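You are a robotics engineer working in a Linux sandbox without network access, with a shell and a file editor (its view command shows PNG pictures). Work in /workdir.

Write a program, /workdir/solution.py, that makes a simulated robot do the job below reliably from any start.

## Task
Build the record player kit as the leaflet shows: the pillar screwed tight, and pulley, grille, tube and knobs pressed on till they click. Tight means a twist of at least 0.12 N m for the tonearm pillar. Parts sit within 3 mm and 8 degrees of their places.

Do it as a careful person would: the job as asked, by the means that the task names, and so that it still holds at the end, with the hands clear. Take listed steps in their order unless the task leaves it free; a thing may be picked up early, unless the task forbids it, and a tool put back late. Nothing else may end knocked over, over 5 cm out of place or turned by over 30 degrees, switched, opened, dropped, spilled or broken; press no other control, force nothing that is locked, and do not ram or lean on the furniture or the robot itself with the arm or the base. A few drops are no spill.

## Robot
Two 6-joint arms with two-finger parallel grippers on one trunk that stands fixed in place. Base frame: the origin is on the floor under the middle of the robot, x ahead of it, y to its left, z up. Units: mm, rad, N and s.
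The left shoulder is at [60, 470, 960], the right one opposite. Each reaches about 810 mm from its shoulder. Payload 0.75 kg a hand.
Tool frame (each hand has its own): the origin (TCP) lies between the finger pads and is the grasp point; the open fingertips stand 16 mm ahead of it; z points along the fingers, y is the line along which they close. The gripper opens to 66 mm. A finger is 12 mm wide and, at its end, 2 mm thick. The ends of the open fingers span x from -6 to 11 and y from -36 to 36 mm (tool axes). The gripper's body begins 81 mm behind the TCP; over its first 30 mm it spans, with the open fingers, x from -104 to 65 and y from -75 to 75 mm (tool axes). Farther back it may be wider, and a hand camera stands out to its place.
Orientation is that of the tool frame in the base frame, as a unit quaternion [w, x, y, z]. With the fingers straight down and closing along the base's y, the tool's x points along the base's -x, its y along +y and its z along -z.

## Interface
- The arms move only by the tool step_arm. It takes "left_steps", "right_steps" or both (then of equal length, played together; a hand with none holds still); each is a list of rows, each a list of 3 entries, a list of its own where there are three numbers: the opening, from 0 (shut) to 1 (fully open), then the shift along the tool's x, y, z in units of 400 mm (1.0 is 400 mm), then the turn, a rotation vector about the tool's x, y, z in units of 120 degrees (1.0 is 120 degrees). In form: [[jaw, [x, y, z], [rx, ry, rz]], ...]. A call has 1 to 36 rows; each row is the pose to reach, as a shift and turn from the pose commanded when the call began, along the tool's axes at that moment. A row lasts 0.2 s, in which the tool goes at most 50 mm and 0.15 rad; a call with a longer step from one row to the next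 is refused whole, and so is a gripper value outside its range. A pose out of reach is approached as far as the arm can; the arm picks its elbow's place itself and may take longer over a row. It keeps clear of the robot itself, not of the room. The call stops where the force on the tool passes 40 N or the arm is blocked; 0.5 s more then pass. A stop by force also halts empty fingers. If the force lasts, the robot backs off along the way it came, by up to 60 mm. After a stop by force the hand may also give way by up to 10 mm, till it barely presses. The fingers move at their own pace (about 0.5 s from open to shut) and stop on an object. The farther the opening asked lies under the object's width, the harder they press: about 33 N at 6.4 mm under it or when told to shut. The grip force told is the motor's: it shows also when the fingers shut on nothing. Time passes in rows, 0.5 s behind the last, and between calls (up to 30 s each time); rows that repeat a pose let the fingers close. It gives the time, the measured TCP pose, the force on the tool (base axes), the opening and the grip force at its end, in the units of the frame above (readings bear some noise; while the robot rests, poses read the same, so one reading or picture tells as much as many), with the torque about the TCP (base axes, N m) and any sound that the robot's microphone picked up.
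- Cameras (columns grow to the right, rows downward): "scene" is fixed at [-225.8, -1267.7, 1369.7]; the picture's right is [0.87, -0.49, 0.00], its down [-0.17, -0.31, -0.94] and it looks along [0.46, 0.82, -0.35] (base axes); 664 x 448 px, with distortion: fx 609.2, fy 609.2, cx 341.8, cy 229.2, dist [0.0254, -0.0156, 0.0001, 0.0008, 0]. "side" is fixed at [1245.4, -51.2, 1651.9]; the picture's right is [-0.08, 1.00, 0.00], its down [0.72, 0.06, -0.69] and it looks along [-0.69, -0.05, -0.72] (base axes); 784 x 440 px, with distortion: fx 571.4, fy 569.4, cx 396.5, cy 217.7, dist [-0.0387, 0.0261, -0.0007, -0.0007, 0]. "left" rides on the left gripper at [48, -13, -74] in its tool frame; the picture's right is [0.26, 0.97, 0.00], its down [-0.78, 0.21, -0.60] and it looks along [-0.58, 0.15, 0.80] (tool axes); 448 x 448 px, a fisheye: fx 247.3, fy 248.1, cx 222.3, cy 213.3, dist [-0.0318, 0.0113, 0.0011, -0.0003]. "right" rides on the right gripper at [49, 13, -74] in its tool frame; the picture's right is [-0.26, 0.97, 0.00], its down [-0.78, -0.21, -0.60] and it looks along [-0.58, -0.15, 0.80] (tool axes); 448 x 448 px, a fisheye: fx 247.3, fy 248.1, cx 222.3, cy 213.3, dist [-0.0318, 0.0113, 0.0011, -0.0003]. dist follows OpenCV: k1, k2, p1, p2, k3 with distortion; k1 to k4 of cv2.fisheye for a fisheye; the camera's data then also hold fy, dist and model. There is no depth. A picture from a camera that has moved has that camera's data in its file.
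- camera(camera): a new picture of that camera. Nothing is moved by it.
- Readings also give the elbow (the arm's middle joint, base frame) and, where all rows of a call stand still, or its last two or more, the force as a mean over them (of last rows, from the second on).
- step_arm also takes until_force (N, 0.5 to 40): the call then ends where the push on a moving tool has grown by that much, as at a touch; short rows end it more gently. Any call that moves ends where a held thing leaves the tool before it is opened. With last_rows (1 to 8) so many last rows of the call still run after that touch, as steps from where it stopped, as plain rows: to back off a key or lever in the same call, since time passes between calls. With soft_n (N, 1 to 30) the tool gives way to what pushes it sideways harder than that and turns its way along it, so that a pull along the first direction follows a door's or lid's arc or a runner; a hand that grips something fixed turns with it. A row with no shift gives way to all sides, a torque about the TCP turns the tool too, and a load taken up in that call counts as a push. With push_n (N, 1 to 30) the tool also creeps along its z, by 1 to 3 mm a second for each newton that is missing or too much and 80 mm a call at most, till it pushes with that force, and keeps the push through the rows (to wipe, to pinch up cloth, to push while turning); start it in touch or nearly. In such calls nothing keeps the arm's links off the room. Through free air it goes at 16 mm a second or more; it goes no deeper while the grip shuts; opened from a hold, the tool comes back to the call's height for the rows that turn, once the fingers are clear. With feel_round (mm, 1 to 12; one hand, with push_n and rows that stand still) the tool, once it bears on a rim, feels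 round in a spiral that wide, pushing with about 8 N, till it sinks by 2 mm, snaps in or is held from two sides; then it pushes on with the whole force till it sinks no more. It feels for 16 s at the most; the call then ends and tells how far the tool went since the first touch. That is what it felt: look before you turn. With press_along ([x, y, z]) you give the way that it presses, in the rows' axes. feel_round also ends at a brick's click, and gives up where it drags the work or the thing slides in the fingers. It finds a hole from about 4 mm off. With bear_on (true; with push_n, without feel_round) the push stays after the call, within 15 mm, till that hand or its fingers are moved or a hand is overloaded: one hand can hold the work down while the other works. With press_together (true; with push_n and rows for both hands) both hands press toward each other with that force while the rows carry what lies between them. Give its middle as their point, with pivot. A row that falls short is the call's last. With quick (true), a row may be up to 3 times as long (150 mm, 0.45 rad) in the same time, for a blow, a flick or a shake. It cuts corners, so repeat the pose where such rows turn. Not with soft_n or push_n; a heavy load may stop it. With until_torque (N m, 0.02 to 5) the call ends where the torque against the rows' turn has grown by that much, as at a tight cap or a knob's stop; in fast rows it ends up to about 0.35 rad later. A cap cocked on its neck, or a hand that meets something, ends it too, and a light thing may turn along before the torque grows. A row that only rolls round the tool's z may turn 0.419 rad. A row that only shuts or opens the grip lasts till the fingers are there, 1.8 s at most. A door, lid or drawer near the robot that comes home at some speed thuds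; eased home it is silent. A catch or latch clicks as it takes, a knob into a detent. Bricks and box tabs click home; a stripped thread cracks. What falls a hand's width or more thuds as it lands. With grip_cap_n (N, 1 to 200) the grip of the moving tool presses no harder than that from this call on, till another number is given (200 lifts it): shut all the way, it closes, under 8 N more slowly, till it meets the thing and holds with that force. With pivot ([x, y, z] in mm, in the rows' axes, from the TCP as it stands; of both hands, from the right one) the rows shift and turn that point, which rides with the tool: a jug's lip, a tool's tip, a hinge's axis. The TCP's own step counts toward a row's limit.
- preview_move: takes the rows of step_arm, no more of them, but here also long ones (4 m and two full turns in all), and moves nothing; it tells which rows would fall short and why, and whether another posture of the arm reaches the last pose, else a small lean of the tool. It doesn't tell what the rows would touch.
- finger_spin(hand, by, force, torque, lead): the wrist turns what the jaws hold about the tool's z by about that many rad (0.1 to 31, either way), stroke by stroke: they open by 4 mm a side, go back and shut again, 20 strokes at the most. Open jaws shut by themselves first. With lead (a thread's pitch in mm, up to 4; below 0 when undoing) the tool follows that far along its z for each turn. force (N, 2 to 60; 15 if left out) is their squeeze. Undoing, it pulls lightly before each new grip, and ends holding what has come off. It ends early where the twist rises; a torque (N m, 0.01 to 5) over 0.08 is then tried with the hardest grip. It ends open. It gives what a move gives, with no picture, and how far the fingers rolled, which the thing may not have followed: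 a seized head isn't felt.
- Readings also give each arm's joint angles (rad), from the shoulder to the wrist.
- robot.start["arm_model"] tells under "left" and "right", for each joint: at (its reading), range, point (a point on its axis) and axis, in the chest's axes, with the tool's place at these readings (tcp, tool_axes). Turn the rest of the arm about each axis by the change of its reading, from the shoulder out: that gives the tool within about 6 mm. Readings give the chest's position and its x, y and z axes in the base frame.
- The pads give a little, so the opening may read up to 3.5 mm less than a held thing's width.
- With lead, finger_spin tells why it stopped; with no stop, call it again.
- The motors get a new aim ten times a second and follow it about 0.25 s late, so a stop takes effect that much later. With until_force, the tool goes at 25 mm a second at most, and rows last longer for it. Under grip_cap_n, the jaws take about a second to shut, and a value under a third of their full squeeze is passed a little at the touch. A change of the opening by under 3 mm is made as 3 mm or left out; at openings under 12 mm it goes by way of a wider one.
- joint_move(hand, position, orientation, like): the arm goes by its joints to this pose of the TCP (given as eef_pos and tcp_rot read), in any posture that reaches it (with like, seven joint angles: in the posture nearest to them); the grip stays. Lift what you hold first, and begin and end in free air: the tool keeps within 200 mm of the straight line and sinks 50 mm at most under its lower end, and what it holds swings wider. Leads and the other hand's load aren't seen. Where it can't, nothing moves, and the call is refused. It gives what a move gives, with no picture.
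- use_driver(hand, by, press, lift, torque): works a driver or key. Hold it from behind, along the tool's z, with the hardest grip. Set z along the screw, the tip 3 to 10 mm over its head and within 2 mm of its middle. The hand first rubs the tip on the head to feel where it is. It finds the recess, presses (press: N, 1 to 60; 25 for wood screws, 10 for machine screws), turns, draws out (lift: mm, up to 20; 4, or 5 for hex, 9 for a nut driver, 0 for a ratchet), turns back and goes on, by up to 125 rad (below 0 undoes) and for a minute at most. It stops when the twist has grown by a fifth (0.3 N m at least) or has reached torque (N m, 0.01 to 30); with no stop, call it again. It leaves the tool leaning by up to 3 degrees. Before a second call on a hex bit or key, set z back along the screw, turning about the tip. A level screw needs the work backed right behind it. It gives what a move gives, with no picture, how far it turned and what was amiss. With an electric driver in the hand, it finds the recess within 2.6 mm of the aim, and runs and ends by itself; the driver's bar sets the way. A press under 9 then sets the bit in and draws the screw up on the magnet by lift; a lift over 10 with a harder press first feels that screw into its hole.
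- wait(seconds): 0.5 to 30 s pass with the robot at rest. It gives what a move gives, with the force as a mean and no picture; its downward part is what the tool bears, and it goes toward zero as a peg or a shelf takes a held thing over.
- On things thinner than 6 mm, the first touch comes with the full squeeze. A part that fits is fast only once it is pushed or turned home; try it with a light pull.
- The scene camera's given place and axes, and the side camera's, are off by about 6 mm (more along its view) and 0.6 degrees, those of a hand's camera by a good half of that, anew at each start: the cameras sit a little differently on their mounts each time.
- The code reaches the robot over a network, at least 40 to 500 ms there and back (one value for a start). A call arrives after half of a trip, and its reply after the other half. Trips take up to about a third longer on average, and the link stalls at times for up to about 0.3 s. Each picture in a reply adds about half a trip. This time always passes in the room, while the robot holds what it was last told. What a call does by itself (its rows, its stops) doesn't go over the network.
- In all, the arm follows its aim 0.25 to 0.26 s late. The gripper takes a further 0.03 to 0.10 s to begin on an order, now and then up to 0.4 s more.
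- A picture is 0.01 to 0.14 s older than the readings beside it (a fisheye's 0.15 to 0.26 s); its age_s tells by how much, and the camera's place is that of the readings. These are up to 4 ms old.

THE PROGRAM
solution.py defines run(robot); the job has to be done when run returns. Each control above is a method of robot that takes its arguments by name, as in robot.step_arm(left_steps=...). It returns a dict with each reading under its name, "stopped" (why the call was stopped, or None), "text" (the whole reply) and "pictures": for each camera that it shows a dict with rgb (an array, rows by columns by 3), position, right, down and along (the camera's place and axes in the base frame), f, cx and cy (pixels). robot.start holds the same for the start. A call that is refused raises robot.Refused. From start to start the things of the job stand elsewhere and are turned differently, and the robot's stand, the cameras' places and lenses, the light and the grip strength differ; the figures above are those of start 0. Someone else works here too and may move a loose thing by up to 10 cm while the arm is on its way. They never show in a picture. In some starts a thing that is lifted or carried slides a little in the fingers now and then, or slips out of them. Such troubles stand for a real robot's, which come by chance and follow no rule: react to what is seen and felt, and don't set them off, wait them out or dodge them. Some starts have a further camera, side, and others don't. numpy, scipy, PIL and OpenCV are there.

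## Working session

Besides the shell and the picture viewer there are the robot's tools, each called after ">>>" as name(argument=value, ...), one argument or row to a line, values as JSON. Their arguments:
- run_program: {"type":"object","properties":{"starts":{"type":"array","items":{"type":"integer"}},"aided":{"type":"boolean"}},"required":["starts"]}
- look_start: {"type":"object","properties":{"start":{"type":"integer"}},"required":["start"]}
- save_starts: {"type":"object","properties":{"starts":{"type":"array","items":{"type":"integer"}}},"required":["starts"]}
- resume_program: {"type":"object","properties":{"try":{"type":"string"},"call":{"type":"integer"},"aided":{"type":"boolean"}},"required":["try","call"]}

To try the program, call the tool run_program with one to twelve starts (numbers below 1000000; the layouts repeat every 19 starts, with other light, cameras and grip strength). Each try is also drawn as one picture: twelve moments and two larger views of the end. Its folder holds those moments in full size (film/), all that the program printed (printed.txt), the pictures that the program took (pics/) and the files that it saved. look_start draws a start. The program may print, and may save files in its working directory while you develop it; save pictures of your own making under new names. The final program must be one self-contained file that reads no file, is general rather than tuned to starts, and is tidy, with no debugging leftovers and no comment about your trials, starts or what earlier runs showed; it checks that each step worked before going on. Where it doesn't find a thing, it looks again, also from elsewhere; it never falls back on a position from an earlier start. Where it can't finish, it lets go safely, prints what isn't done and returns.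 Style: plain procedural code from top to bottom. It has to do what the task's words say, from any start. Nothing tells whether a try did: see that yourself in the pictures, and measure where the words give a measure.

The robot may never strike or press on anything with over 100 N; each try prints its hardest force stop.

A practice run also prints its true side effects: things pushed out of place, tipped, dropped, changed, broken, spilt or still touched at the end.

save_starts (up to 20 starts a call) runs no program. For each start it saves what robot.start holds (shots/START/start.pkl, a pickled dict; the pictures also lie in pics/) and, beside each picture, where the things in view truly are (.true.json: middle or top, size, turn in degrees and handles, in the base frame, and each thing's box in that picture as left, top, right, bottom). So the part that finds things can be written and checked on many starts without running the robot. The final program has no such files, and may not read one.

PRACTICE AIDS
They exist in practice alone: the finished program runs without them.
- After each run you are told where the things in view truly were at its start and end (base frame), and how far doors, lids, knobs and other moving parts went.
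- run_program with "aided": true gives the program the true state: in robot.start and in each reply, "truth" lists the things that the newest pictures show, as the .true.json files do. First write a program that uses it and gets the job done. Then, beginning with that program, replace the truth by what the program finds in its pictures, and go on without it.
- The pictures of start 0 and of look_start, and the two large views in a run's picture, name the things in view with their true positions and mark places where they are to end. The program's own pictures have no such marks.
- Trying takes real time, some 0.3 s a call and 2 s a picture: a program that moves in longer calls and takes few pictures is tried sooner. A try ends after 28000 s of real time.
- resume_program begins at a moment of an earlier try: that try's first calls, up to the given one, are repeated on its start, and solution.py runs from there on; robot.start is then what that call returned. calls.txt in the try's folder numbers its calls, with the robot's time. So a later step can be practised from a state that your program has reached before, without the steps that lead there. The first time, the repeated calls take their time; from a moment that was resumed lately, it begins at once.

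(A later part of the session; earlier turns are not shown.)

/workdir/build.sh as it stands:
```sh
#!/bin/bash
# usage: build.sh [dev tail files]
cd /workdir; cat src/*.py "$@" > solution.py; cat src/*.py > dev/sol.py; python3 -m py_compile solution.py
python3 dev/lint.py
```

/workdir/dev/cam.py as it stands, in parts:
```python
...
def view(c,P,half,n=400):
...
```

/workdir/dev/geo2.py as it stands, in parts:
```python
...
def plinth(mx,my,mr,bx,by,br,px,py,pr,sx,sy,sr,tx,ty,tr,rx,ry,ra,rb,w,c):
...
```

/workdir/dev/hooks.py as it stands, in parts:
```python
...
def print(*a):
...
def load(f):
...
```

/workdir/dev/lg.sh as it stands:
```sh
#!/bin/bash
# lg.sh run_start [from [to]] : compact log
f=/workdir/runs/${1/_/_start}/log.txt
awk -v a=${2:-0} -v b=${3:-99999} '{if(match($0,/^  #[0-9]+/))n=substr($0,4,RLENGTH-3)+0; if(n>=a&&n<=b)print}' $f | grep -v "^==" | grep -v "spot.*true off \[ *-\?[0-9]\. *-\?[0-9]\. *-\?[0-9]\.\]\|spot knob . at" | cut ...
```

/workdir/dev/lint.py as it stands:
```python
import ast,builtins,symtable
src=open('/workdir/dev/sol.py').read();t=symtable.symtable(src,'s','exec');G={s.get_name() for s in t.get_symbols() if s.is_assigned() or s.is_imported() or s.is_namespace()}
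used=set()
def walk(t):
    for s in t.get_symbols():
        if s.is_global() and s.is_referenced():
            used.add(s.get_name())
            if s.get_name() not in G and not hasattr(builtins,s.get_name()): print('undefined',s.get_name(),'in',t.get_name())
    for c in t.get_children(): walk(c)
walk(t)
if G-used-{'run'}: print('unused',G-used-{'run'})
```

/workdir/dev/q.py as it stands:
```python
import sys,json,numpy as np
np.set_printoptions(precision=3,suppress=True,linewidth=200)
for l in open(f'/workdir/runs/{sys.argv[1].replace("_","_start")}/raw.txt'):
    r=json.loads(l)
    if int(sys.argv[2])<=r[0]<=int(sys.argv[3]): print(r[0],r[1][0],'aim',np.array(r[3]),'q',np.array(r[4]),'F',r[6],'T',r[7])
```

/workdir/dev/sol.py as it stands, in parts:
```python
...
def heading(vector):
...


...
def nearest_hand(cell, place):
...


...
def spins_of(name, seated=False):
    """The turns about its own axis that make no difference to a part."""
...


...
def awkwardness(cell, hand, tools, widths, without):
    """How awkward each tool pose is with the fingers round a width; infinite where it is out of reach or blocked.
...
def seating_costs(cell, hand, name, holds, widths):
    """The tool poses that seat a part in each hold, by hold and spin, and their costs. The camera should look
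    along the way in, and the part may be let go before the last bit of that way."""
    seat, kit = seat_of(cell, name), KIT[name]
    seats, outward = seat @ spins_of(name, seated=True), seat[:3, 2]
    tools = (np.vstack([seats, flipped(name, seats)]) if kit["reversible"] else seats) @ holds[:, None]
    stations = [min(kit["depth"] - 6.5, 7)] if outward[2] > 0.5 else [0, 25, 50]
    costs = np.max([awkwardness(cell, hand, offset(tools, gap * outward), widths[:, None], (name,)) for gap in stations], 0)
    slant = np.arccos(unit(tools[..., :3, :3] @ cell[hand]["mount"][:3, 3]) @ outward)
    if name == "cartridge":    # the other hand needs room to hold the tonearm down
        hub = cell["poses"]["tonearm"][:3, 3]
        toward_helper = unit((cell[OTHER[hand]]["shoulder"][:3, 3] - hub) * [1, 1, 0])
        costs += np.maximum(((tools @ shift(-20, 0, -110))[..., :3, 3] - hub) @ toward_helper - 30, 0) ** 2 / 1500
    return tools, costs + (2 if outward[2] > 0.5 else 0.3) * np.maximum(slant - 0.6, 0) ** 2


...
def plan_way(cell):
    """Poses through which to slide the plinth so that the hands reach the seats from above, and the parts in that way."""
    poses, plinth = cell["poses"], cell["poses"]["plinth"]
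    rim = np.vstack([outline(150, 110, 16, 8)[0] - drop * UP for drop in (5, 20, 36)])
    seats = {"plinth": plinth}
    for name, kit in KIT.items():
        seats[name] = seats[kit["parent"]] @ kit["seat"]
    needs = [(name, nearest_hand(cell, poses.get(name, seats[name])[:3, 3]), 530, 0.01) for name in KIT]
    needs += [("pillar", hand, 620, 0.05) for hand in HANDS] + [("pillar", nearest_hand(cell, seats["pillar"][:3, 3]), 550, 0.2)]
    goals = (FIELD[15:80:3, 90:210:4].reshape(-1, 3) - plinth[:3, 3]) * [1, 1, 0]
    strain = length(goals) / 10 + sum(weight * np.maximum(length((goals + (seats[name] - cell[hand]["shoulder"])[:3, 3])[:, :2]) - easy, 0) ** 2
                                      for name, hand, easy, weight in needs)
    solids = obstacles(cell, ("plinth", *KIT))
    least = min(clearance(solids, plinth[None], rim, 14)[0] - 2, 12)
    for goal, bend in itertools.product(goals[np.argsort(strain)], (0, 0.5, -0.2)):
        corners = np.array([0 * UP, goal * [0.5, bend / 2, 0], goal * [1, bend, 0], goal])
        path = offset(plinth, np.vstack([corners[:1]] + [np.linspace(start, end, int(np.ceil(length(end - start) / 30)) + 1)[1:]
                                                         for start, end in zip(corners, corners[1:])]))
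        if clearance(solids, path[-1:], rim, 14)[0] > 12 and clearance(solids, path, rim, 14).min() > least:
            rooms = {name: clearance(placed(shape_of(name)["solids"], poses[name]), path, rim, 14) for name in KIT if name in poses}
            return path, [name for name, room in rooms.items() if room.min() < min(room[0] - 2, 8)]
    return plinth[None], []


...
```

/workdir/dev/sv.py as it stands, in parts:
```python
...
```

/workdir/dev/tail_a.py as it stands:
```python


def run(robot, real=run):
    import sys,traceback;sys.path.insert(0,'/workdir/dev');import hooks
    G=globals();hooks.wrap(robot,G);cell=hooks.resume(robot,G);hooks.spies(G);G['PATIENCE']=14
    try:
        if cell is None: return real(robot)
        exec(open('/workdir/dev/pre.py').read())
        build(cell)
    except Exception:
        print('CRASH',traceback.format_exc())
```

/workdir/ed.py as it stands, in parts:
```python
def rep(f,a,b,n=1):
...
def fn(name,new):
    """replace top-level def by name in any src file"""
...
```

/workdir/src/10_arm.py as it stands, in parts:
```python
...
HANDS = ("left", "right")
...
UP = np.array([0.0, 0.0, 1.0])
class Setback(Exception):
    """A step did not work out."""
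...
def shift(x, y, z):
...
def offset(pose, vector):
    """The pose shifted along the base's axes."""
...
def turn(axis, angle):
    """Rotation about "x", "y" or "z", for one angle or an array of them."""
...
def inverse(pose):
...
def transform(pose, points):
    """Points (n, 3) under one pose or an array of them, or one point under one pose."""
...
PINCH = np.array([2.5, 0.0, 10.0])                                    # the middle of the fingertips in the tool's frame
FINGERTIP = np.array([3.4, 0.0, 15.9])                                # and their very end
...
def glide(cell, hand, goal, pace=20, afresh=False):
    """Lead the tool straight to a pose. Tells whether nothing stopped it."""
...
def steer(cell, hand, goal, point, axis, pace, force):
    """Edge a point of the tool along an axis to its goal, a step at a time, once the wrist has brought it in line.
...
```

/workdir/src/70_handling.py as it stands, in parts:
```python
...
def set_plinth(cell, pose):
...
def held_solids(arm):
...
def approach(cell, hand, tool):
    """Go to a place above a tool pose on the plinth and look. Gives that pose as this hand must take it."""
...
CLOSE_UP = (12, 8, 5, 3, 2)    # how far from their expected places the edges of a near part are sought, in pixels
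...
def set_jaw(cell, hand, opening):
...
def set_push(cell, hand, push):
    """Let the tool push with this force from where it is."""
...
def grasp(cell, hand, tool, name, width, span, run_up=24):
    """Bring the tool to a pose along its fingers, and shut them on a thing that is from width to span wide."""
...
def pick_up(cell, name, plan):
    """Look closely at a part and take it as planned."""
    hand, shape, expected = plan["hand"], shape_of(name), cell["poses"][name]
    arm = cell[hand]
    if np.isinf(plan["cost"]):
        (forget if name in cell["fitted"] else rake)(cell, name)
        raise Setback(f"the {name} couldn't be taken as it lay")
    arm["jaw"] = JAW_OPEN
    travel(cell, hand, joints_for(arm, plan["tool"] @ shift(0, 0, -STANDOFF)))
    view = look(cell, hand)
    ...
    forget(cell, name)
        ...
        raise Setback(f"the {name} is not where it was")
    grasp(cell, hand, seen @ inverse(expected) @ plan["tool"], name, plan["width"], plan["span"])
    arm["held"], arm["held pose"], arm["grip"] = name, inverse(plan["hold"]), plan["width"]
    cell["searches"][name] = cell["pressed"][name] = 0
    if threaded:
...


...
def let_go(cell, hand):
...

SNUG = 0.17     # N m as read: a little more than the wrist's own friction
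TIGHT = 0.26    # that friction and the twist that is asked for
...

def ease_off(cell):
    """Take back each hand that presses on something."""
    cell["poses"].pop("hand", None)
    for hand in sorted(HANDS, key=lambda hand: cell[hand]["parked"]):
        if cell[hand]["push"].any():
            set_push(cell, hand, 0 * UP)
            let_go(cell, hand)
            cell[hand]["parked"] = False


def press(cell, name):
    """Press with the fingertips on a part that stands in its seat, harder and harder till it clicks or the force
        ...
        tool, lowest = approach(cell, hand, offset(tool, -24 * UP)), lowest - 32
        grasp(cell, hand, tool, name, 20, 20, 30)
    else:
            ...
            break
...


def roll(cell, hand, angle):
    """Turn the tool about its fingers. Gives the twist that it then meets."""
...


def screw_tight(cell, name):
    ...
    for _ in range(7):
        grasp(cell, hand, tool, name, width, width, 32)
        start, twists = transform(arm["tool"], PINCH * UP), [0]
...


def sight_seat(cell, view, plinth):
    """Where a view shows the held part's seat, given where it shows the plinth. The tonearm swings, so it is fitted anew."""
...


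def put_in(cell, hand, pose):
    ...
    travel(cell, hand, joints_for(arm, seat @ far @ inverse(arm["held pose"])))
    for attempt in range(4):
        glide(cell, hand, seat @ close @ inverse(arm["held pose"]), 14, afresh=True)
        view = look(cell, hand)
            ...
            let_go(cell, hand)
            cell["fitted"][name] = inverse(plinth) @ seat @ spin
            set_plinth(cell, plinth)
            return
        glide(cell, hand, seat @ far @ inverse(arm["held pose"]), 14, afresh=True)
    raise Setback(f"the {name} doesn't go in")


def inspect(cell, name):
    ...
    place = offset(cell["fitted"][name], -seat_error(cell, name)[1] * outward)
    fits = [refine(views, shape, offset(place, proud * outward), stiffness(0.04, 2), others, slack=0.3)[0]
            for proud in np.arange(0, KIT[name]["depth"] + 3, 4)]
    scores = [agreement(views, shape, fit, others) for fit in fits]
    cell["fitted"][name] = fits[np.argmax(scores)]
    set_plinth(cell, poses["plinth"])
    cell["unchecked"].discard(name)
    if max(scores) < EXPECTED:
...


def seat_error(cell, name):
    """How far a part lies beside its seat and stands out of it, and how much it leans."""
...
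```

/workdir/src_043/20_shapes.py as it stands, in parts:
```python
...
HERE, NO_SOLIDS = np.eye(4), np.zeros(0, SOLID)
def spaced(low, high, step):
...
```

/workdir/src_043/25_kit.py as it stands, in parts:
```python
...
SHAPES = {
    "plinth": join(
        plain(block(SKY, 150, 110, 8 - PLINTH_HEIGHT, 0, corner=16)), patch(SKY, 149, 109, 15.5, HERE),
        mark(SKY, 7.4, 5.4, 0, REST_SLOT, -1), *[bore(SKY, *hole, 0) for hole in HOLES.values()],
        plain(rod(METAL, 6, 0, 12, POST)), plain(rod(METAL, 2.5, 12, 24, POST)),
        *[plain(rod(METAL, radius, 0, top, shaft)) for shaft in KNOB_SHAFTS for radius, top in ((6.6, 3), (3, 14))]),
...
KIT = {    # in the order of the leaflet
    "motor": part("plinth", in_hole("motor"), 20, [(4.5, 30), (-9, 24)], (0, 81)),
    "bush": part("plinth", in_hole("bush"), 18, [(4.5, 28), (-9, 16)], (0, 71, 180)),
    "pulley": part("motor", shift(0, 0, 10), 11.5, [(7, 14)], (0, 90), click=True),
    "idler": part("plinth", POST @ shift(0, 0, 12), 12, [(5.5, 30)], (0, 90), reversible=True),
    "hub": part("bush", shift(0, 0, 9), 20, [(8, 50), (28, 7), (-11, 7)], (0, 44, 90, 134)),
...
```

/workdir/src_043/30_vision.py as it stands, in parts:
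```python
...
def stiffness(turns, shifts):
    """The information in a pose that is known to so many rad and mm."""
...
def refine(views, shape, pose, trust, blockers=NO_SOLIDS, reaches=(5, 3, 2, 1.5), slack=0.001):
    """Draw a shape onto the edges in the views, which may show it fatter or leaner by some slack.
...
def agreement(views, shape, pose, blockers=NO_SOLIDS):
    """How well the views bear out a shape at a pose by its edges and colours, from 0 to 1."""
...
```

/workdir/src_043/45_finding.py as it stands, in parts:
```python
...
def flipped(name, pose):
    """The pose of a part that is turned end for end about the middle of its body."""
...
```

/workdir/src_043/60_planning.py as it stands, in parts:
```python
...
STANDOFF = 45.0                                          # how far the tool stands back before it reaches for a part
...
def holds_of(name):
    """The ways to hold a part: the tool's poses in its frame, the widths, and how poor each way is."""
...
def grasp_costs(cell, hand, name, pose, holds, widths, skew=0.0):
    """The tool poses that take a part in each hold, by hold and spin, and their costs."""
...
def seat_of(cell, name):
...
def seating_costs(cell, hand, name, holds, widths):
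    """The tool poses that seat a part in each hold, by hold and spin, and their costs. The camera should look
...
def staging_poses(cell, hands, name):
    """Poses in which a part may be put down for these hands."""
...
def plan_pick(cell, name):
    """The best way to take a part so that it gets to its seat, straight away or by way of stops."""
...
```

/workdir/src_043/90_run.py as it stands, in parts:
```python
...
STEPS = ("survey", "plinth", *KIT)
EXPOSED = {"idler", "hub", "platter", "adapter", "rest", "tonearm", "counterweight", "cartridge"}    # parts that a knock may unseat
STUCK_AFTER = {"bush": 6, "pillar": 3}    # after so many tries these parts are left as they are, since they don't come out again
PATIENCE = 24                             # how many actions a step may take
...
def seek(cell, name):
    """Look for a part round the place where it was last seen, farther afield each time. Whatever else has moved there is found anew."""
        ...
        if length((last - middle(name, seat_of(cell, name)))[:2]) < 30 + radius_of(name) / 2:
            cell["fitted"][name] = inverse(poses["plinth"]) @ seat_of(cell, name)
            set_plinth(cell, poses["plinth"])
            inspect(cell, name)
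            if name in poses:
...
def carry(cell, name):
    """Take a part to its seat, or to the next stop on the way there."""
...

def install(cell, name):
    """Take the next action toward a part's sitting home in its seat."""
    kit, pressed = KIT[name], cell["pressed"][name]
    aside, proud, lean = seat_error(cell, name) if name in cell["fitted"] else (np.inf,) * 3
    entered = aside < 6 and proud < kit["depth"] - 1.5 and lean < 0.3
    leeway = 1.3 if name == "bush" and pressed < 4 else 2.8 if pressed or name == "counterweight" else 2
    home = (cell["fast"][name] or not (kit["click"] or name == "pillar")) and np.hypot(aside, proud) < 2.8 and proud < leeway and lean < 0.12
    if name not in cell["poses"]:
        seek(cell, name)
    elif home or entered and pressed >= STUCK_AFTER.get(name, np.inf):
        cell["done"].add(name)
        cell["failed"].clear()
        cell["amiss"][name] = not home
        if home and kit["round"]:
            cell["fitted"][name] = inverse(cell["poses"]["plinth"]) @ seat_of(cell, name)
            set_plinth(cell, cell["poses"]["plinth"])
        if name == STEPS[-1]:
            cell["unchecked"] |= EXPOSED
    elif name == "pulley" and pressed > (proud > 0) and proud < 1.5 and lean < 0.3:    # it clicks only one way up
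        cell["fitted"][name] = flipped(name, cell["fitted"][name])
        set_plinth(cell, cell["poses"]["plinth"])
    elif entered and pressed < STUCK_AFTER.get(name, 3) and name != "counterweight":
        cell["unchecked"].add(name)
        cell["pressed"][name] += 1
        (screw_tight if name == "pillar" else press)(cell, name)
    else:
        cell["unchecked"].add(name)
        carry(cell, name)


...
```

View /workdir/v/a.png

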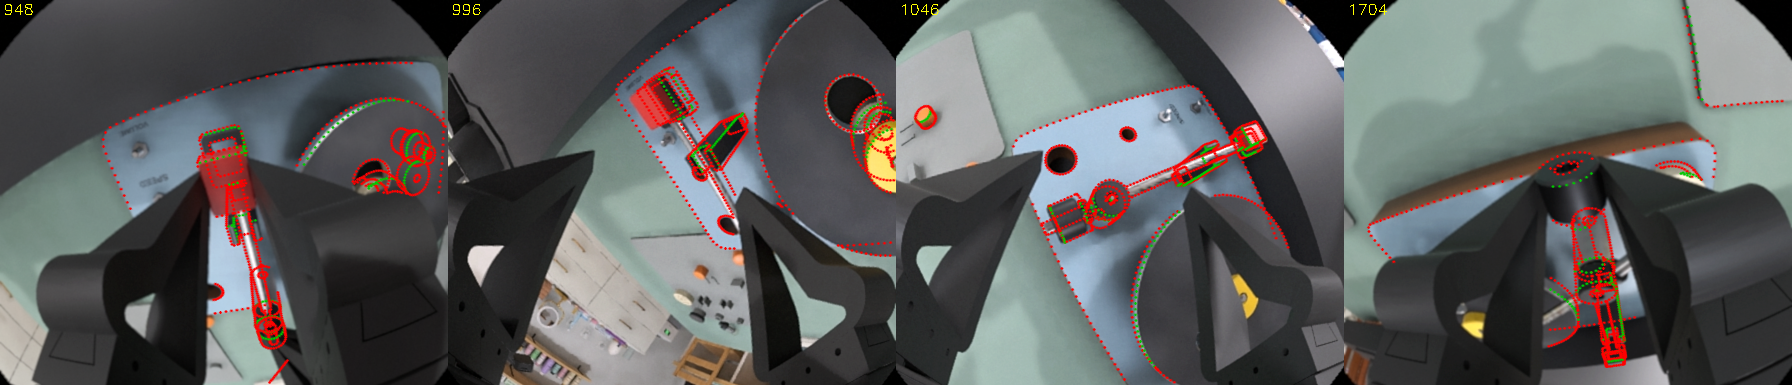

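```bash
cd /workdir/dev; python3 tr.py 043_5715 1525 1545 | cut -c1-70 | paste - - ; awk -F'[# ]' '$2>=1530 && $2<=1540' ../runs/043_start5715/trace.txt | sed 's/  */ /g; s/\.[0-9]\?//g' | cut -c1-130; python3 tr.py 043_5715 996 1100 | grep " l " | grep -v "66.0$" | cut -c1-70 | paste - - ; grep -n "inspect \(counterw\|cartr\)" ../runs/043_start5708/log.txt | cut -c1-150
```

```text
1525 r [116.  -80.5  84.5] lean 0 y 0 [-0.7, -4.0, -0.2] 65.5	1526 r [115.9 -80.5  84.5] lean 0 y 0 [-1.4, -3.6, 0.0] 65.5
1528 r [115.3 -80.5  84.2] lean 0 y -0 [-0.7, -5.0, -0.9] 0.0	1529 r [117.9 -83.1  55.5] lean 0 y 0 [0.0, 1.0, 2.3] 0.0
1530 r [117.3 -84.5  51.8] lean 1 y 1 [0.9, 0.1, 2.8] 0.0	1531 r [117.2 -84.6  47.3] lean 1 y 1 [0.2, 0.3, 2.5] 0.0
1532 r [116.5 -84.4  43.9] lean 1 y 1 [-0.3, 0.9, 1.6] 0.0	1533 r [116.5 -84.3  40.6] lean 1 y 1 [0.0, 1.1, 1.7] 0.0
1534 r [116.8 -84.3  37.3] lean 1 y 1 [0.4, 0.1, 2.2] 0.0	1535 r [118.3 -85.7  32.3] lean 1 y 0 [-0.5, -1.7, 1.9] 0.0
1536 r [116.4 -85.1  30.4] lean 1 y 1 [0.6, 0.0, 1.8] 0.0	1537 r [116.8 -85.   26.7] lean 1 y 0 [1.1, 1.1, 1.8] 0.0
1538 r [117.2 -85.3  22.9] lean 1 y 1 [0.7, -0.5, 2.2] 0.0	1539 r [117.2 -85.1  21.4] lean 1 y 1 [-0.4, -0.5, 5.2] 0.0
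1540 r [116.8 -84.8  21.2] lean 1 y 1 [-0.7, -3.5, 13.3] 0.0	1541 r [124.4 -88.   26.7] lean 2 y -1 [1.1, 1.3, -2.8] 0.0
1542 r [132.3 -91.1  31.5] lean 4 y -2 [1.5, 1.0, -3.6] 0.0	1543 r [135.3 -91.8  45.3] lean 4 y -3 [0.5, 0.2, -2.8] 0.0
1544 r [135.  -91.4  46.4] lean 4 y -3 [-0.8, -0.7, -1.7] 9.9	1545 r [125.9 -88.5  95.7] lean 3 y -2 [-0.4, -0.5, -2.1] 9.9
#1530 r n1 daim [ -0 7 3 4 -10 0 ] dq [ 0 5 6 8 -15 0] lead [ 7 55 20 1 -51 2] F [0, 0, 2] w 0
#1531 r n1 daim [ -0 7 3 0 -10 -0] dq [ 0 9 4 0 -13 -0] lead [ 6 52 19 2 -48 2] F [0, 0, 2] w 0
#1532 r n1 daim [ -0 7 3 0 -10 -0] dq [ 0 9 -1 -1 -6 0] lead [ 6 50 24 3 -52 1] F [-0, 0, 1] w 0
#1533 r n1 daim [-0 7 3 0 -9 -0] dq [ -1 6 4 1 -12 -0] lead [ 7 51 23 2 -49 2] F [0, 1, 1] w 0
#1534 r n1 daim [-0 7 3 0 -9 -0] dq [ 0 7 2 -1 -8 0] lead [ 7 51 23 3 -51 1] F [0, 0, 2] w 0
#1535 r n1 daim [-0 7 2 0 -9 -0] dq [ 1 11 3 1 -4 1] lead [ 5 48 23 3 -56 -0] F [-0, -1, 1] w 0
#1536 r n1 daim [ -0 7 2 -1 -13 -0] dq [ -0 4 1 1 -14 -1] lead [ 6 51 24 0 -54 0] F [0, 0, 1] w 0
#1537 r n1 daim [-0 7 2 -1 -9 -0] dq [ 0 7 3 -3 -10 2] lead [ 5 51 23 2 -53 -2 ] F [1, 1, 1] w 0
#1538 r n1 daim [ -0 7 2 -0 -10 -0] dq [ -0 8 3 2 -10 -3 ] lead [ 6 51 22 -1 -53 0] F [0, -0, 2] w 0
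#1539 r n1 daim [ -0 8 2 -1 -10 -0] dq [-0 2 3 -0 -8 2 ] lead [ 6 57 21 -1 -56 -1] F [-0, -0, 5] w 0
#1540 r n1 daim [ -0 8 2 -0 -10 -0] dq [ 0 0 0 -0 -3 -3] lead [ 6 65 23 -1 -63 1] F [-0, -3, 13] w 0
1000 l [ 54.4  74.3 104.4] lean 49 y -49 [-6.2, 7.0, 0.2] 0.0	1001 l [55.6 69.8 71.9] lean 48 y -48 [0.8, -1.0, 0.6] 0.0
1002 l [54.7 67.5 69.2] lean 49 y -49 [-0.9, 0.8, 2.5] 0.0	1003 l [54.8 66.7 67.4] lean 49 y -49 [0.7, 0.1, 1.5] 0.0
1004 l [54.5 65.4 62.9] lean 49 y -49 [-2.6, 2.9, 1.6] 0.0	1005 l [54.6 65.5 61.5] lean 49 y -49 [0.6, 0.2, 1.8] 0.0
1006 l [55.2 65.3 60. ] lean 49 y -49 [-1.1, 0.9, 2.9] 0.0	1007 l [56.  65.2 59.9] lean 50 y -50 [0.0, -0.3, 5.5] 0.0
1008 l [56.6 65.1 59.9] lean 50 y -50 [2.8, -1.1, 7.1] 0.0	1009 l [57.5 66.6 59.4] lean 50 y -50 [-4.9, 6.2, 18.3] 0.0
1031 l [59.3 70.7 63. ] lean 51 y -51 [-5.5, 7.0, 1.8] 0.0	1032 l [60.2 70.3 64.6] lean 51 y -51 [-1.3, 1.3, 0.9] 9.9
1033 l [32.2 93.8 87.8] lean 51 y -51 [0.2, -0.1, -2.5] 9.9	1035 l [ 50.8 -45.1  92.7] lean 29 y -29 [1.0, -0.2, 2.4] 65.8
1036 l [ 50.7 -45.   92.6] lean 29 y -29 [1.4, -0.3, 0.5] 65.8	1038 l [ 53.6 -77.6 107.6] lean 40 y 18 [-0.9, -1.0, 1.9] 65.8
1039 l [ 53.8 -77.6 107.3] lean 40 y 18 [-0.5, -0.2, 1.3] 65.8	1041 l [ 53.4 -23.1 116.5] lean 35 y 31 [-4.2, 5.9, 0.0] 65.8
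1042 l [ 53.5 -23.1 116.5] lean 35 y 31 [-4.8, 7.1, 0.6] 65.8	1044 l [ 55.3  70.4 101.3] lean 48 y 1 [7.2, -8.0, -2.3] 65.8
1045 l [ 55.3  70.4 101.3] lean 48 y 1 [8.6, -8.3, -2.2] 65.8	1047 l [ 54.6  69.  100.6] lean 48 y 1 [-0.3, -0.2, -2.0] 0.0
1048 l [54.8 70.  75. ] lean 48 y 0 [0.8, 0.5, 0.7] 0.0	1049 l [55.2 68.2 72. ] lean 48 y 1 [-0.7, -0.2, 1.5] 0.0
1050 l [55.4 66.3 70. ] lean 49 y 1 [0.5, -0.5, 1.7] 0.0	1051 l [54.2 64.9 66.9] lean 49 y 1 [1.3, -0.6, 2.1] 0.0
1052 l [54.1 64.6 63.7] lean 49 y 1 [1.1, -0.7, 1.8] 0.0	1053 l [56.  63.  62.1] lean 50 y 1 [-3.6, 4.2, 5.4] 0.0
1054 l [56.3 63.1 62. ] lean 50 y 1 [-3.5, 4.0, 6.4] 0.0	1055 l [56.4 63.7 61.4] lean 50 y 2 [-2.5, 5.5, 18.8] 0.0
1077 l [60.4 66.6 65.5] lean 50 y 2 [-6.0, 6.8, 1.4] 0.0	1078 l [60.2 67.  65.6] lean 50 y 2 [-1.8, 1.9, 1.3] 9.9
1079 l [30.9 90.7 88.1] lean 51 y 3 [0.4, -0.7, -3.3] 9.9	1093 l [ 53.3  68.9 100.5] lean 48 y -48 [-4.8, 5.3, 1.0] 0.0
1094 l [54.  70.5 74.5] lean 48 y -48 [0.2, 0.7, 1.7] 0.0	1095 l [53.  67.8 69.9] lean 49 y -49 [-2.6, 3.0, 2.0] 0.0
1096 l [52.9 67.1 68.2] lean 49 y -49 [-0.5, 1.6, 1.5] 0.0	1097 l [54.3 65.4 66.3] lean 50 y -50 [-0.7, 1.4, 1.9] 0.0
1098 l [54.  65.1 64.7] lean 50 y -50 [0.5, 0.1, 1.4] 0.0	1099 l [53.8 65.5 60.7] lean 50 y -50 [1.0, -0.8, 1.5] 0.0
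1100 l [54.4 64.9 59.8] lean 50 y -50 [1.3, -1.9, 5.1] 0.0	
191:  #1027 inspect counterweight 0.47 at [55.2 88.9 50.6] err [0.4 0.2 0.4] TRUE [54.5 89.  52. ] tilt 73
204:  #1113 inspect cartridge 0.58 at [ 53.6 -73.7  52.6] err [1.2 1.2 2.7] TRUE [ 53.3 -73.1  54. ] tilt 3
311:  #1630 inspect counterweight 0.54 at [56.  93.2 51.1] err [0.2 3.9 1.8] TRUE [55.4 94.  52. ] tilt 83
313:  #1639 inspect cartridge 0.61 at [ 53.9 -73.9  52.7] err [0.7 0.7 2.1] TRUE [ 53.3 -73.1  54. ] tilt 3
323:  #1690 inspect counterweight 0.44 at [56.  89.7 50.9] err [0.4 0.2 1. ] TRUE [56.4 90.  52. ] tilt 82
```

```bash
cd /workdir && python3 - <<'E'
from ed import *
fn('ease_off','''def ease_off(cell):
    """Lift each hand that presses on something."""
    cell["poses"].pop("hand", None)
    for hand in sorted(HANDS, key=lambda hand: cell[hand]["parked"]):
        arm = cell[hand]
        if arm["push"].any():
            set_push(cell, hand, 0 * UP)
            set_jaw(cell, hand, 1.5 * arm["width"])
            glide(cell, hand, offset(arm["tool"], STANDOFF * UP), 15)
            arm["parked"] = False
''')
rep('70','''def roll(cell, hand, angle):''','''def slide_home(cell, name):
    """Take a part that is threaded on a level rod, and slide it the rest of the way."""
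    plan, inward = plan_pick(cell, name), -seat_of(cell, name)[:3, 2]
    hand = plan["hand"]
    if np.isinf(plan["cost"]):
        raise Setback(f"the {name} is out of reach")
    grasp(cell, hand, approach(cell, hand, plan["tool"]), name, plan["width"], plan["span"])
    steer(cell, hand, offset(cell[hand]["tool"], (seat_error(cell, name)[1] + 1) * inward), PINCH, inward, 2, 5)
    let_go(cell, hand)


def roll(cell, hand, angle):''')
fn('sight_seat','''def set_fitted(cell, name, place):
    """Note a part's pose on the plinth. What sits on the tonearm swings with it."""
    for other in cell["fitted"]:
        if KIT[other]["parent"] == name == "tonearm":
            cell["fitted"][other] = place @ inverse(cell["fitted"][name]) @ cell["fitted"][other]
    cell["fitted"][name] = place
    set_plinth(cell, cell["poses"]["plinth"])


def sight_seat(cell, view, plinth):
    """Where a view shows the held part's seat, given where it shows the plinth. The tonearm swings, so it is fitted anew."""
    arm = cell[view["hand"]]
    kit = KIT[arm["held"]]
    parent = plinth @ cell["fitted"].get(kit["parent"], HERE)
    if kit["parent"] == "tonearm":
        parent = refine([view], SHAPES["tonearm"], parent, stiffness([0.002, 0.01, 0.04], [1, 1, 0.2]), held_solids(arm), CLOSE_UP)[0]
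        set_fitted(cell, "tonearm", inverse(plinth) @ parent)
    return parent @ kit["seat"]
''')
rep('70','''            cell["fitted"][name] = inverse(plinth) @ seat @ spin
            set_plinth(cell, plinth)
            return
        glide(cell, hand, seat @ far @ inverse(arm["held pose"]), 14, afresh=True)
''','''            set_plinth(cell, plinth)
            set_fitted(cell, name, inverse(plinth) @ seat @ spin)
            return
        glide(cell, hand, seat @ far @ inverse(arm["held pose"]), 14, afresh=True)
''')
rep('70','''    for attempt in range(4):
        glide(cell, hand, seat @ close''','''    for attempt in range(2 if name in SWINGING else 4):
        glide(cell, hand, seat @ close''')
rep('70','''    fits = [refine(views, shape, offset(place, proud * outward), stiffness(0.04, 2), others, slack=0.3)[0]
            for proud in np.arange(0, KIT[name]["depth"] + 3, 4)]
    scores = [agreement(views, shape, fit, others) for fit in fits]
    cell["fitted"][name] = fits[np.argmax(scores)]
    set_plinth(cell, poses["plinth"])
''','''    guesses = [offset(place, proud * outward) for proud in np.arange(0, KIT[name]["depth"] + 3, 4)]
    if name == "tonearm":
        guesses.append(max(place @ turn("z", spaced(0, 2 * np.pi, 0.02)), key=lambda swung: agreement(views, shape, swung, others)))
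    fits = [refine(views, shape, guess, stiffness(0.04, 2), others, slack=0.3)[0] for guess in guesses]
    scores = [agreement(views, shape, fit, others) for fit in fits]
    set_fitted(cell, name, fits[np.argmax(scores)])
''')
rep('70','''SNUG = 0.17 ''','''SWINGING = {"tonearm", "counterweight", "cartridge"}
SNUG = 0.17 ''')
rep('90','''            cell["fitted"][name] = inverse(poses["plinth"]) @ seat_of(cell, name)
            set_plinth(cell, poses["plinth"])
''','''            set_fitted(cell, name, inverse(poses["plinth"]) @ seat_of(cell, name))
''')
rep('90','''{"bush": 6, "pillar": 3}''','''{"bush": 6, "pillar": 5}''')
fn('install','''def install(cell, name):
    """Take the next action toward a part's sitting home in its seat."""
    kit, pressed = KIT[name], cell["pressed"][name]
    aside, proud, lean = seat_error(cell, name) if name in cell["fitted"] else (np.inf,) * 3
    entered = aside < 6 and proud < kit["depth"] - 1.5 and lean < 0.3
    if kit["click"] or name == "pillar":
        home = cell["fast"][name] and entered and proud < 2.8
    else:
        home = np.hypot(aside, proud) < 2.8 and lean < 0.12 and proud < (1.3 if name == "bush" and pressed < 4 else 2.8 if pressed else 2)
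    if name not in cell["poses"]:
        seek(cell, name)
    elif home or entered and pressed >= STUCK_AFTER.get(name, np.inf):
        cell["done"].add(name)
        cell["failed"].clear()
        cell["amiss"][name] = not home
        if kit["round"]:
            set_fitted(cell, name, inverse(cell["poses"]["plinth"]) @ seat_of(cell, name) @ shift(0, 0, 0 if home else proud))
        if name == STEPS[-1]:
            cell["unchecked"] |= EXPOSED
    elif name == "pulley" and pressed > (proud > 0) and proud < 1.5 and lean < 0.3:    # it clicks only one way up
        set_fitted(cell, name, flipped(name, cell["fitted"][name]))
    else:
        cell["unchecked"] |= SWINGING if name in SWINGING else {name}
        if entered and pressed < STUCK_AFTER.get(name, 3):
            cell["pressed"][name] += 1
            {"pillar": screw_tight, "counterweight": slide_home}.get(name, press)(cell, name)
        else:
            carry(cell, name)
''')
E
./build.sh dev/tail_a.py; cd dev; cat > t15.py <<'E'
from dv import *
import hooks
c=hooks.load('../runs/043_start5718/ck540.pkl');name='platter'
holds,widths,poor=holds_of(name)
pitch=np.degrees(np.arcsin(holds[:,2,0])).round();print(pitch,poor.round(1),sep='\n')
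left={h:seating_costs(c,h,name,holds,widths)[1].min(1) for h in HANDS}
for h in HANDS: print(h,left[h].round(1));print(' grasp',grasp_costs(c,h,name,c['poses'][name],holds,widths)[1].min(1).round(1))
for hands in (HANDS[:1],HANDS[1:],HANDS):
    P=staging_poses(c,hands,name);print(hands,P[0][:3,3],len(P))
    for h in hands: print('  ',h,np.min([grasp_costs(c,h,name,p,holds,widths)[1].min(1) for p in P],0).round(1))
print({k:v[:3,3].round() for k,v in c['poses'].items() if k not in KIT})
E
ls ../runs/043_start5718/ck5*; OMP_NUM_THREADS=1 python3 t15.py
```

```text
../runs/043_start5718/ck532.pkl
../runs/043_start5718/ck540.pkl
../runs/043_start5718/ck554.pkl
../runs/043_start5718/ck558.pkl
../runs/043_start5718/ck567.pkl
../runs/043_start5718/ck580.pkl
../runs/043_start5718/ck584.pkl
../runs/043_start5718/ck593.pkl
[ 38.  30.  22.  15.   7.  -0.  -7. -15. -23. -30. -38.  38.  30.  22.  15.   7.  -0.  -7. -15. -23. -30. -38.  38.  30.  22.  15.   7.  -0.  -7. -15. -23. -30. -38.]
[4.4 3.  1.8 0.8 0.2 0.  0.2 0.8 1.8 3.  4.4 4.6 3.1 1.9 1.  0.4 0.2 0.4 1.  1.9 3.1 4.6 5.1 3.7 2.5 1.5 0.9 0.7 0.9 1.5 2.5 3.7 5.1]
left [1.5 1.5 1.4 1.3 1.2 inf 1.2 1.6 2.1 2.6 3.1 0.5 0.3 0.2 0.2 0.3 inf 0.1 0.2 0.4 0.8 1.3 0.5 0.3 0.2 0.2 0.3 inf 0.1 0.2 0.4 0.8 1.2]
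 grasp [2.1 2.  1.9 1.7 1.5 1.4 1.4 1.5 1.8 2.  2.2 2.1 1.9 1.7 1.6 1.4 1.2 1.1 1.3 1.5 1.8 2.1 1.7 1.4 1.1 0.8 0.6 0.4 0.5 0.8 1.2 1.5 1.9]
right [1.5 1.5 1.4 1.2 1.  0.7 1.1 1.6 2.1 2.6 3.1 0.4 0.3 0.2 0.1 0.  0.  0.  0.2 0.4 0.8 1.3 0.4 0.3 0.2 0.1 0.  0.  0.  0.2 0.4 0.8 1.2]
 grasp [inf inf inf inf inf inf inf inf inf inf inf inf inf inf inf inf inf inf inf inf inf inf inf inf inf inf inf inf inf inf inf inf inf]
('left',) [296. 216. 740.] 8
   left [inf inf inf inf inf inf inf inf inf inf inf inf inf inf inf 0.4 0.3 0.6 inf inf inf inf 0.6 0.3 0.2 0.1 0.  0.  0.1 0.2 0.4 0.8 1.1]
('right',) [ 280. -248.  740.] 8
   right [inf inf inf inf inf inf inf inf inf inf inf inf inf inf inf 0.4 0.4 0.6 inf inf inf inf 0.6 0.3 0.2 0.1 0.  0.1 0.1 0.2 0.5 0.8 1.2]
('left', 'right') [232. 168. 740.] 8
   left [inf inf inf inf inf inf inf inf inf inf inf inf inf inf inf inf 3.4 0.6 inf inf inf inf 0.6 0.3 0.2 0.1 inf 3.1 0.1 0.2 0.5 0.8 1.1]
   right [inf inf inf inf inf inf inf inf inf inf inf inf inf inf inf inf inf inf inf inf inf inf inf inf inf inf inf inf inf inf inf inf inf]
{'robot': array([0., 0., 0.]), 'plinth': array([348., -29., 780.]), 'left tray': array([559., 279., 746.]), 'leaflet': array([729., -38., 740.]), 'right tray': array([ 545., -346.,  746.])}
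```

```bash
cd /workdir && python3 - <<'E'
from ed import *
rep('60','''    seats, outward = seat @ spins_of(name, seated=True), seat[:3, 2]
    tools = (np.vstack([seats, flipped(name, seats)]) if kit["reversible"] else seats) @ holds[:, None]
    stations = [min(kit["depth"] - 6.5, 7)] if outward[2] > 0.5 else [0, 25, 50]
    costs = np.max([awkwardness(cell, hand, offset(tools, gap * outward), widths[:, None], (name,)) for gap in stations], 0)
''','''    seats, outward = seat @ spins_of(name, seated=True), seat[:3, 2]
    if kit["reversible"]:
        seats = np.vstack([seats, flipped(name, seats)])
    if name == "platter":    # its bore is so wide that it goes on at a tilt too
        seats = np.vstack(seats @ turn("x", [[0], [-0.07], [0.07], [-0.14], [0.14]]))
    tools = seats @ holds[:, None]
    stations = [min(kit["depth"] - 6.5, 7)] if outward[2] > 0.5 else [0, 25, 50]
    costs = np.max([awkwardness(cell, hand, offset(tools, gap * outward), widths[:, None], (name,)) for gap in stations], 0)
    costs += 100 * (1 - (seats[:, :3, 2] @ outward) ** 2)
''')
rep('60','''    needs = [(name, nearest_hand(cell, poses.get(name, seats[name])[:3, 3]), 530, 0.01) for name in KIT]
    needs += [("pillar", hand, 620, 0.05) for hand in HANDS] + [("pillar", nearest_hand(cell, seats["pillar"][:3, 3]), 550, 0.2)]
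''','''    carriers = {name: nearest_hand(cell, poses.get(name, seats[name])[:3, 3]) for name in KIT}
    needs = [(name, hand, 530, 0.01) for name, hand in carriers.items()] + [("platter", carriers["platter"], 575, 0.05)]
    needs += [("pillar", hand, 620, 0.05) for hand in HANDS] + [("pillar", nearest_hand(cell, seats["pillar"][:3, 3]), 550, 0.2)]
''')
rep('70','''            set_fitted(cell, name, inverse(plinth) @ seat @ spin)
''','''            set_fitted(cell, name, inverse(plinth) @ seat @ turn("z", heading(spin[:3, 0])))
''')
E
./build.sh dev/tail_a.py; cd dev; grep -n "def flipped" -A5 sol.py; OMP_NUM_THREADS=1 python3 t15.py | sed -n 3p; cd ..; dev/lg.sh 043_5712 165 200; dev/lg.sh 043_5717 205 240;  dev/lg.sh 043_5714 215 250; dev/lg.sh 043_5714 765 830
```

```text
945:def flipped(name, pose):
946-    """The pose of a part that is turned end for end about the middle of its body."""
947-    body = shape_of(name)["solids"]["frame"][0]
948-    return pose @ body @ FLIP @ inverse(body)
949-
950-
left [1.5 1.5 1.4 1.3 1.2 3.1 1.2 1.6 2.1 2.6 3.1 0.5 0.3 0.2 0.2 0.3 2.  0.1 0.2 0.4 0.8 1.3 0.5 0.3 0.2 0.2 0.3 2.  0.1 0.2 0.4 0.8 1.2]
#169 grasp seen 0.71 miss [-0.5 -0.2 -0.4] width 46.0; #179 row 5 (left hand): the arm was blocked; 
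#185 locate_plinth [331.3 15.7] yaw -90.6; 
#185 slide left web [-77 -19] lean 0 [331.3 15.7] -> [296 -16] (goal [296 -16]); #195 grasp seen 0.78 miss [-0.4 0.7 0.6] width 45.3; 

#205 locate_plinth [522.8 -44.8] yaw -87.7; 
#205 slide left web [-81 -16] lean 10 [522.8 -44.8] -> [308 -32] (goal [308 -32]); #215 grasp seen 0.67 miss [-0.5 0.1 0.8] width 45.9; #223 row 5 (left hand): the arm was blocked; 
#229 locate_plinth [347.6 -45.2] yaw -87.5; 
#229 slide right web [-80 -15] lean 0 [347.6 -45.2] -> [308 -32] (goal [308 -32]); 
#215 grasp seen 0.57 miss [-0.2 0.4 0.6] width 45.2; 
#229 locate_plinth [301.8 -44.8] yaw -85.6; 
#229 pick motor left w30/30 pitch 38 lean 16 cost 0.7 at [494 142 762] t53 off [-25 -3 -7] t81; 
Setback: the motor is not where it was; 
#235 locate_plinth [300.7 -44.4] yaw -85.8; 
#244 candidates motor [0.28]; 

#780 inspect adapter 0.42 at [-54.3 0.2 40.5] err [0.1 -0.4 2.2] TRUE [-53.1 0.7 43 ] tilt 1; 
#780 pick rest right w14/14 pitch 0 lean 0 cost 0.0 at [593 -305 781] t0 off [-3 -5 1] t0; 
Setback: the fingers missed the rest; #792 track_plinth NONE; 
#795 locate_plinth [301.2 -44.8] yaw -85.7; 
#804 pick rest right w14/14 pitch 0 lean 0 cost 0.1 at [594 -304 781] t0 off [-3 -6 1] t0; 
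Setback: the fingers missed the rest; #815 track_plinth NONE; 
#818 locate_plinth [301.3 -44.7] yaw -85.7; 
```

```bash
cd /workdir/dev && python3 q.py 043_5712 174 181 | cut -c1-170; python3 q.py 043_5717 220 224 | cut -c1-170; awk -F'[# ]' '$2>=176 && $2<=180' ../runs/043_start5712/trace.txt | sed 's/  */ /g; s/\.[0-9]\?//g' | cut -c1-130;  awk -F'[# ]' '$2>=781 && $2<=790' ../runs/043_start5714/trace.txt | sed 's/  */ /g; s/\.[0-9]\?//g' | cut -c1-130; python3 tr.py 043_5714 781 790 base
```

```text
174 l aim [-0.916  0.75   1.322  0.086  1.035  1.651] q [-0.817  0.767  1.306  0.11   1.02   1.608] F [14.9, 0.6, 2.4] T [-0.26, -0.12, 1.16]
175 l aim [-0.959  0.699  1.431  0.084  0.987  1.613] q [-0.855  0.713  1.411  0.108  0.973  1.57 ] F [15.5, -0.4, 4.3] T [-0.21, -0.07, 1.31]
176 l aim [-1.006  0.656  1.527  0.094  0.945  1.565] q [-0.896  0.666  1.503  0.119  0.928  1.524] F [17.5, -0.5, 5.1] T [-0.07, 0.04, 1.28]
177 l aim [-1.055  0.618  1.612  0.097  0.912  1.511] q [-0.94   0.621  1.59   0.126  0.894  1.47 ] F [20.4, -2.9, 6.2] T [-0.21, -0.19, 1.24]
178 l aim [-1.107  0.587  1.684  0.1    0.883  1.458] q [-0.985  0.586  1.656  0.131  0.866  1.417] F [18.8, 1.1, 7.0] T [-0.21, -0.05, 1.26]
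179 l aim [-1.027  0.561  1.707  0.138  0.844  1.366] q [-1.027  0.561  1.707  0.138  0.844  1.366] F [-2.8, 1.8, -4.3] T [-0.13, -0.02, 0.22]
180 l aim [-1.027  0.54   1.697  0.138  0.844  1.366] q [-1.024  0.562  1.704  0.13   0.848  1.375] F [-0.8, 1.0, -11.5] T [0.04, 0.14, 0.26]
181 l aim [-1.027  0.54   1.697  0.138  0.844  1.366] q [-1.023  0.556  1.698  0.132  0.849  1.381] F [-0.1, 0.2, -3.5] T [0.05, 0.07, 0.11]
220 l aim [-1.009  0.746  1.338  0.004  0.906 -1.47 ] q [-0.905  0.767  1.322  0.018  0.891 -1.503] F [14.3, -1.4, 1.7] T [-0.13, -0.11, 1.18]
221 l aim [-1.061  0.704  1.435  0.015  0.861 -1.524] q [-0.948  0.715  1.423  0.034  0.841 -1.563] F [16.4, -0.5, 3.4] T [-0.28, -0.15, 1.19]
222 l aim [-1.114  0.67   1.515  0.022  0.826 -1.571] q [-0.992  0.677  1.496  0.041  0.815 -1.609] F [14.9, 2.3, 2.8] T [-0.26, -0.26, 1.41]
223 l aim [-1.033  0.648  1.56   0.059  0.767 -1.661] q [-1.033  0.648  1.56   0.059  0.767 -1.661] F [-2.5, 0.8, -1.1] T [0.04, -0.01, 0.21]
224 l aim [-1.033  0.626  1.549  0.06   0.766 -1.66 ] q [-1.03   0.65   1.555  0.056  0.777 -1.651] F [-2.0, 2.0, -10.5] T [0.02, 0.08, 0.21]
#176 l n4 daim [-47 -43 95 9 -42 -48] dq [-41 -47 92 11 -44 -46 ] lead [-14 12 25 -7 -17 42] F [17, -0, 5] w 45
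#177 l n4 daim [-49 -38 85 2 -32 -53] dq [-44 -45 86 6 -34 -53] lead [-19 18 23 -10 -13 43] F [20, -2, 6] w 45
#178 l n4 daim [-51 -31 71 2 -28 -53] dq [-44 -35 66 4 -28 -53 ] lead [-26 21 29 -12 -11 42] F [18, 1, 7] w 45
#179 l n5 daim [ 80 -26 22 38 -39 -91] dq [-41 -24 51 7 -21 -50] lead [ 96 19 1 18 -26 1] F [-2, 1, -4] w 44
#180 l n2 daim [ 0 -20 -9 0 -0 -0] dq [ 2 1 -3 -7 4 8] lead [-2 -1 3 7 -4 -8] F [-0, 1, -11] w 44
#781 r n22 daim [-1020 203 -315 484 82 -3596] dq [-1003 200 -316 462 84 -3577 ] lead [ -9 -6 32 13 -8 -14 ] F [-2, -1, 1] w 66
#782 r n1 daim [0 0 0 0 0 0] dq [ 0 0 -0 -0 0 0] lead [ -9 -6 32 13 -8 -14] F [-2, 0, 1] w 66
#784 r n4 daim [ 0 25 41 -1 -47 29] dq [ 0 14 21 2 -40 16 ] lead [ -8 3 52 9 -15 -0] F [-1, 0, 13] w 23
#785 r n1 daim [ 0 6 6 -2 -1 0] dq [-0 -1 2 1 -2 4] lead [ -8 10 56 5 -13 -5] F [1, 0, 15] w 23
#786 r n1 daim [ 0 6 6 -2 -1 0] dq [-0 -2 4 -4 -2 -0] lead [ -8 19 57 8 -13 -4] F [3, 0, 17] w 23
#787 r n1 daim [ 0 6 6 -0 -1 0] dq [-0 -1 2 1 -0 0] lead [ -7 26 61 5 -14 -5] F [0, 1, 18] w 23
#788 r n2 daim [0 0 0 0 0 0] dq [ 1 1 -4 2 11 0] lead [ -9 25 65 3 -25 -5] F [-5, -0, 19] w 0
#789 r n2 daim [0 0 0 0 0 0] dq [ 0 -2 7 2 -8 -0] lead [ -9 27 57 1 -17 -4] F [1, 1, 20] w 10
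#790 r n5 daim [ 3 -72 -81 0 116 -1] dq [ -0 0 -61 -4 113 1] lead [ -6 -45 37 6 -15 -7] F [0, 1, -2] w 9
781 r [ 600.1 -302.5  831.1] lean 1 y -1 [-2.2, -1.0, 1.4] 66.0
782 r [ 600.1 -302.4  831.1] lean 1 y -1 [-2.8, 0.4, 1.3] 66.0
784 r [ 600.4 -301.7  816.4] lean 1 y -1 [-1.4, 0.0, 13.5] 23.1
785 r [ 600.6 -301.8  816.4] lean 1 y -1 [1.4, 0.7, 15.1] 23.5
786 r [ 600.5 -302.9  816.4] lean 2 y -2 [3.6, 0.8, 17.6] 23.5
787 r [ 600.  -302.8  816.4] lean 1 y -1 [0.8, 1.1, 18.4] 23.1
788 r [ 598.2 -301.8  816.9] lean 1 y -1 [-5.1, -0.9, 19.2] 0.0
789 r [ 598.  -301.2  816.1] lean 1 y -1 [1.1, 1.0, 20.3] 10.5
790 r [ 591.3 -304.5  834.2] lean 2 y 2 [0.3, 1.4, -2.5] 9.9
```

```bash
cd /workdir && python3 - <<'E'
from ed import *
rep('70','''    grasp(cell, hand, seen @ inverse(expected) @ plan["tool"], name, plan["width"], plan["span"])
''','''    hull = transform(inverse(plan["hold"]), shape["hull"]) - FINGERTIP
    run_up = min(12 - hull[np.abs(hull[:, 0]) < 20, 2].min(initial=-12), STANDOFF - 5)
    grasp(cell, hand, seen @ inverse(expected) @ plan["tool"], name, plan["width"], plan["span"], run_up)
''')
rep('70','name, 20, 20, 30)','name, 20, 20, 34)')
rep('70','name, width, width, 32)','name, width, width, 34)')
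E
./build.sh dev/tail_a.py; rm -rf src_044; cp -r src src_044; rm -rf runs/0[0-2]* runs/03[0-8]*
```

```text
(no output)
```

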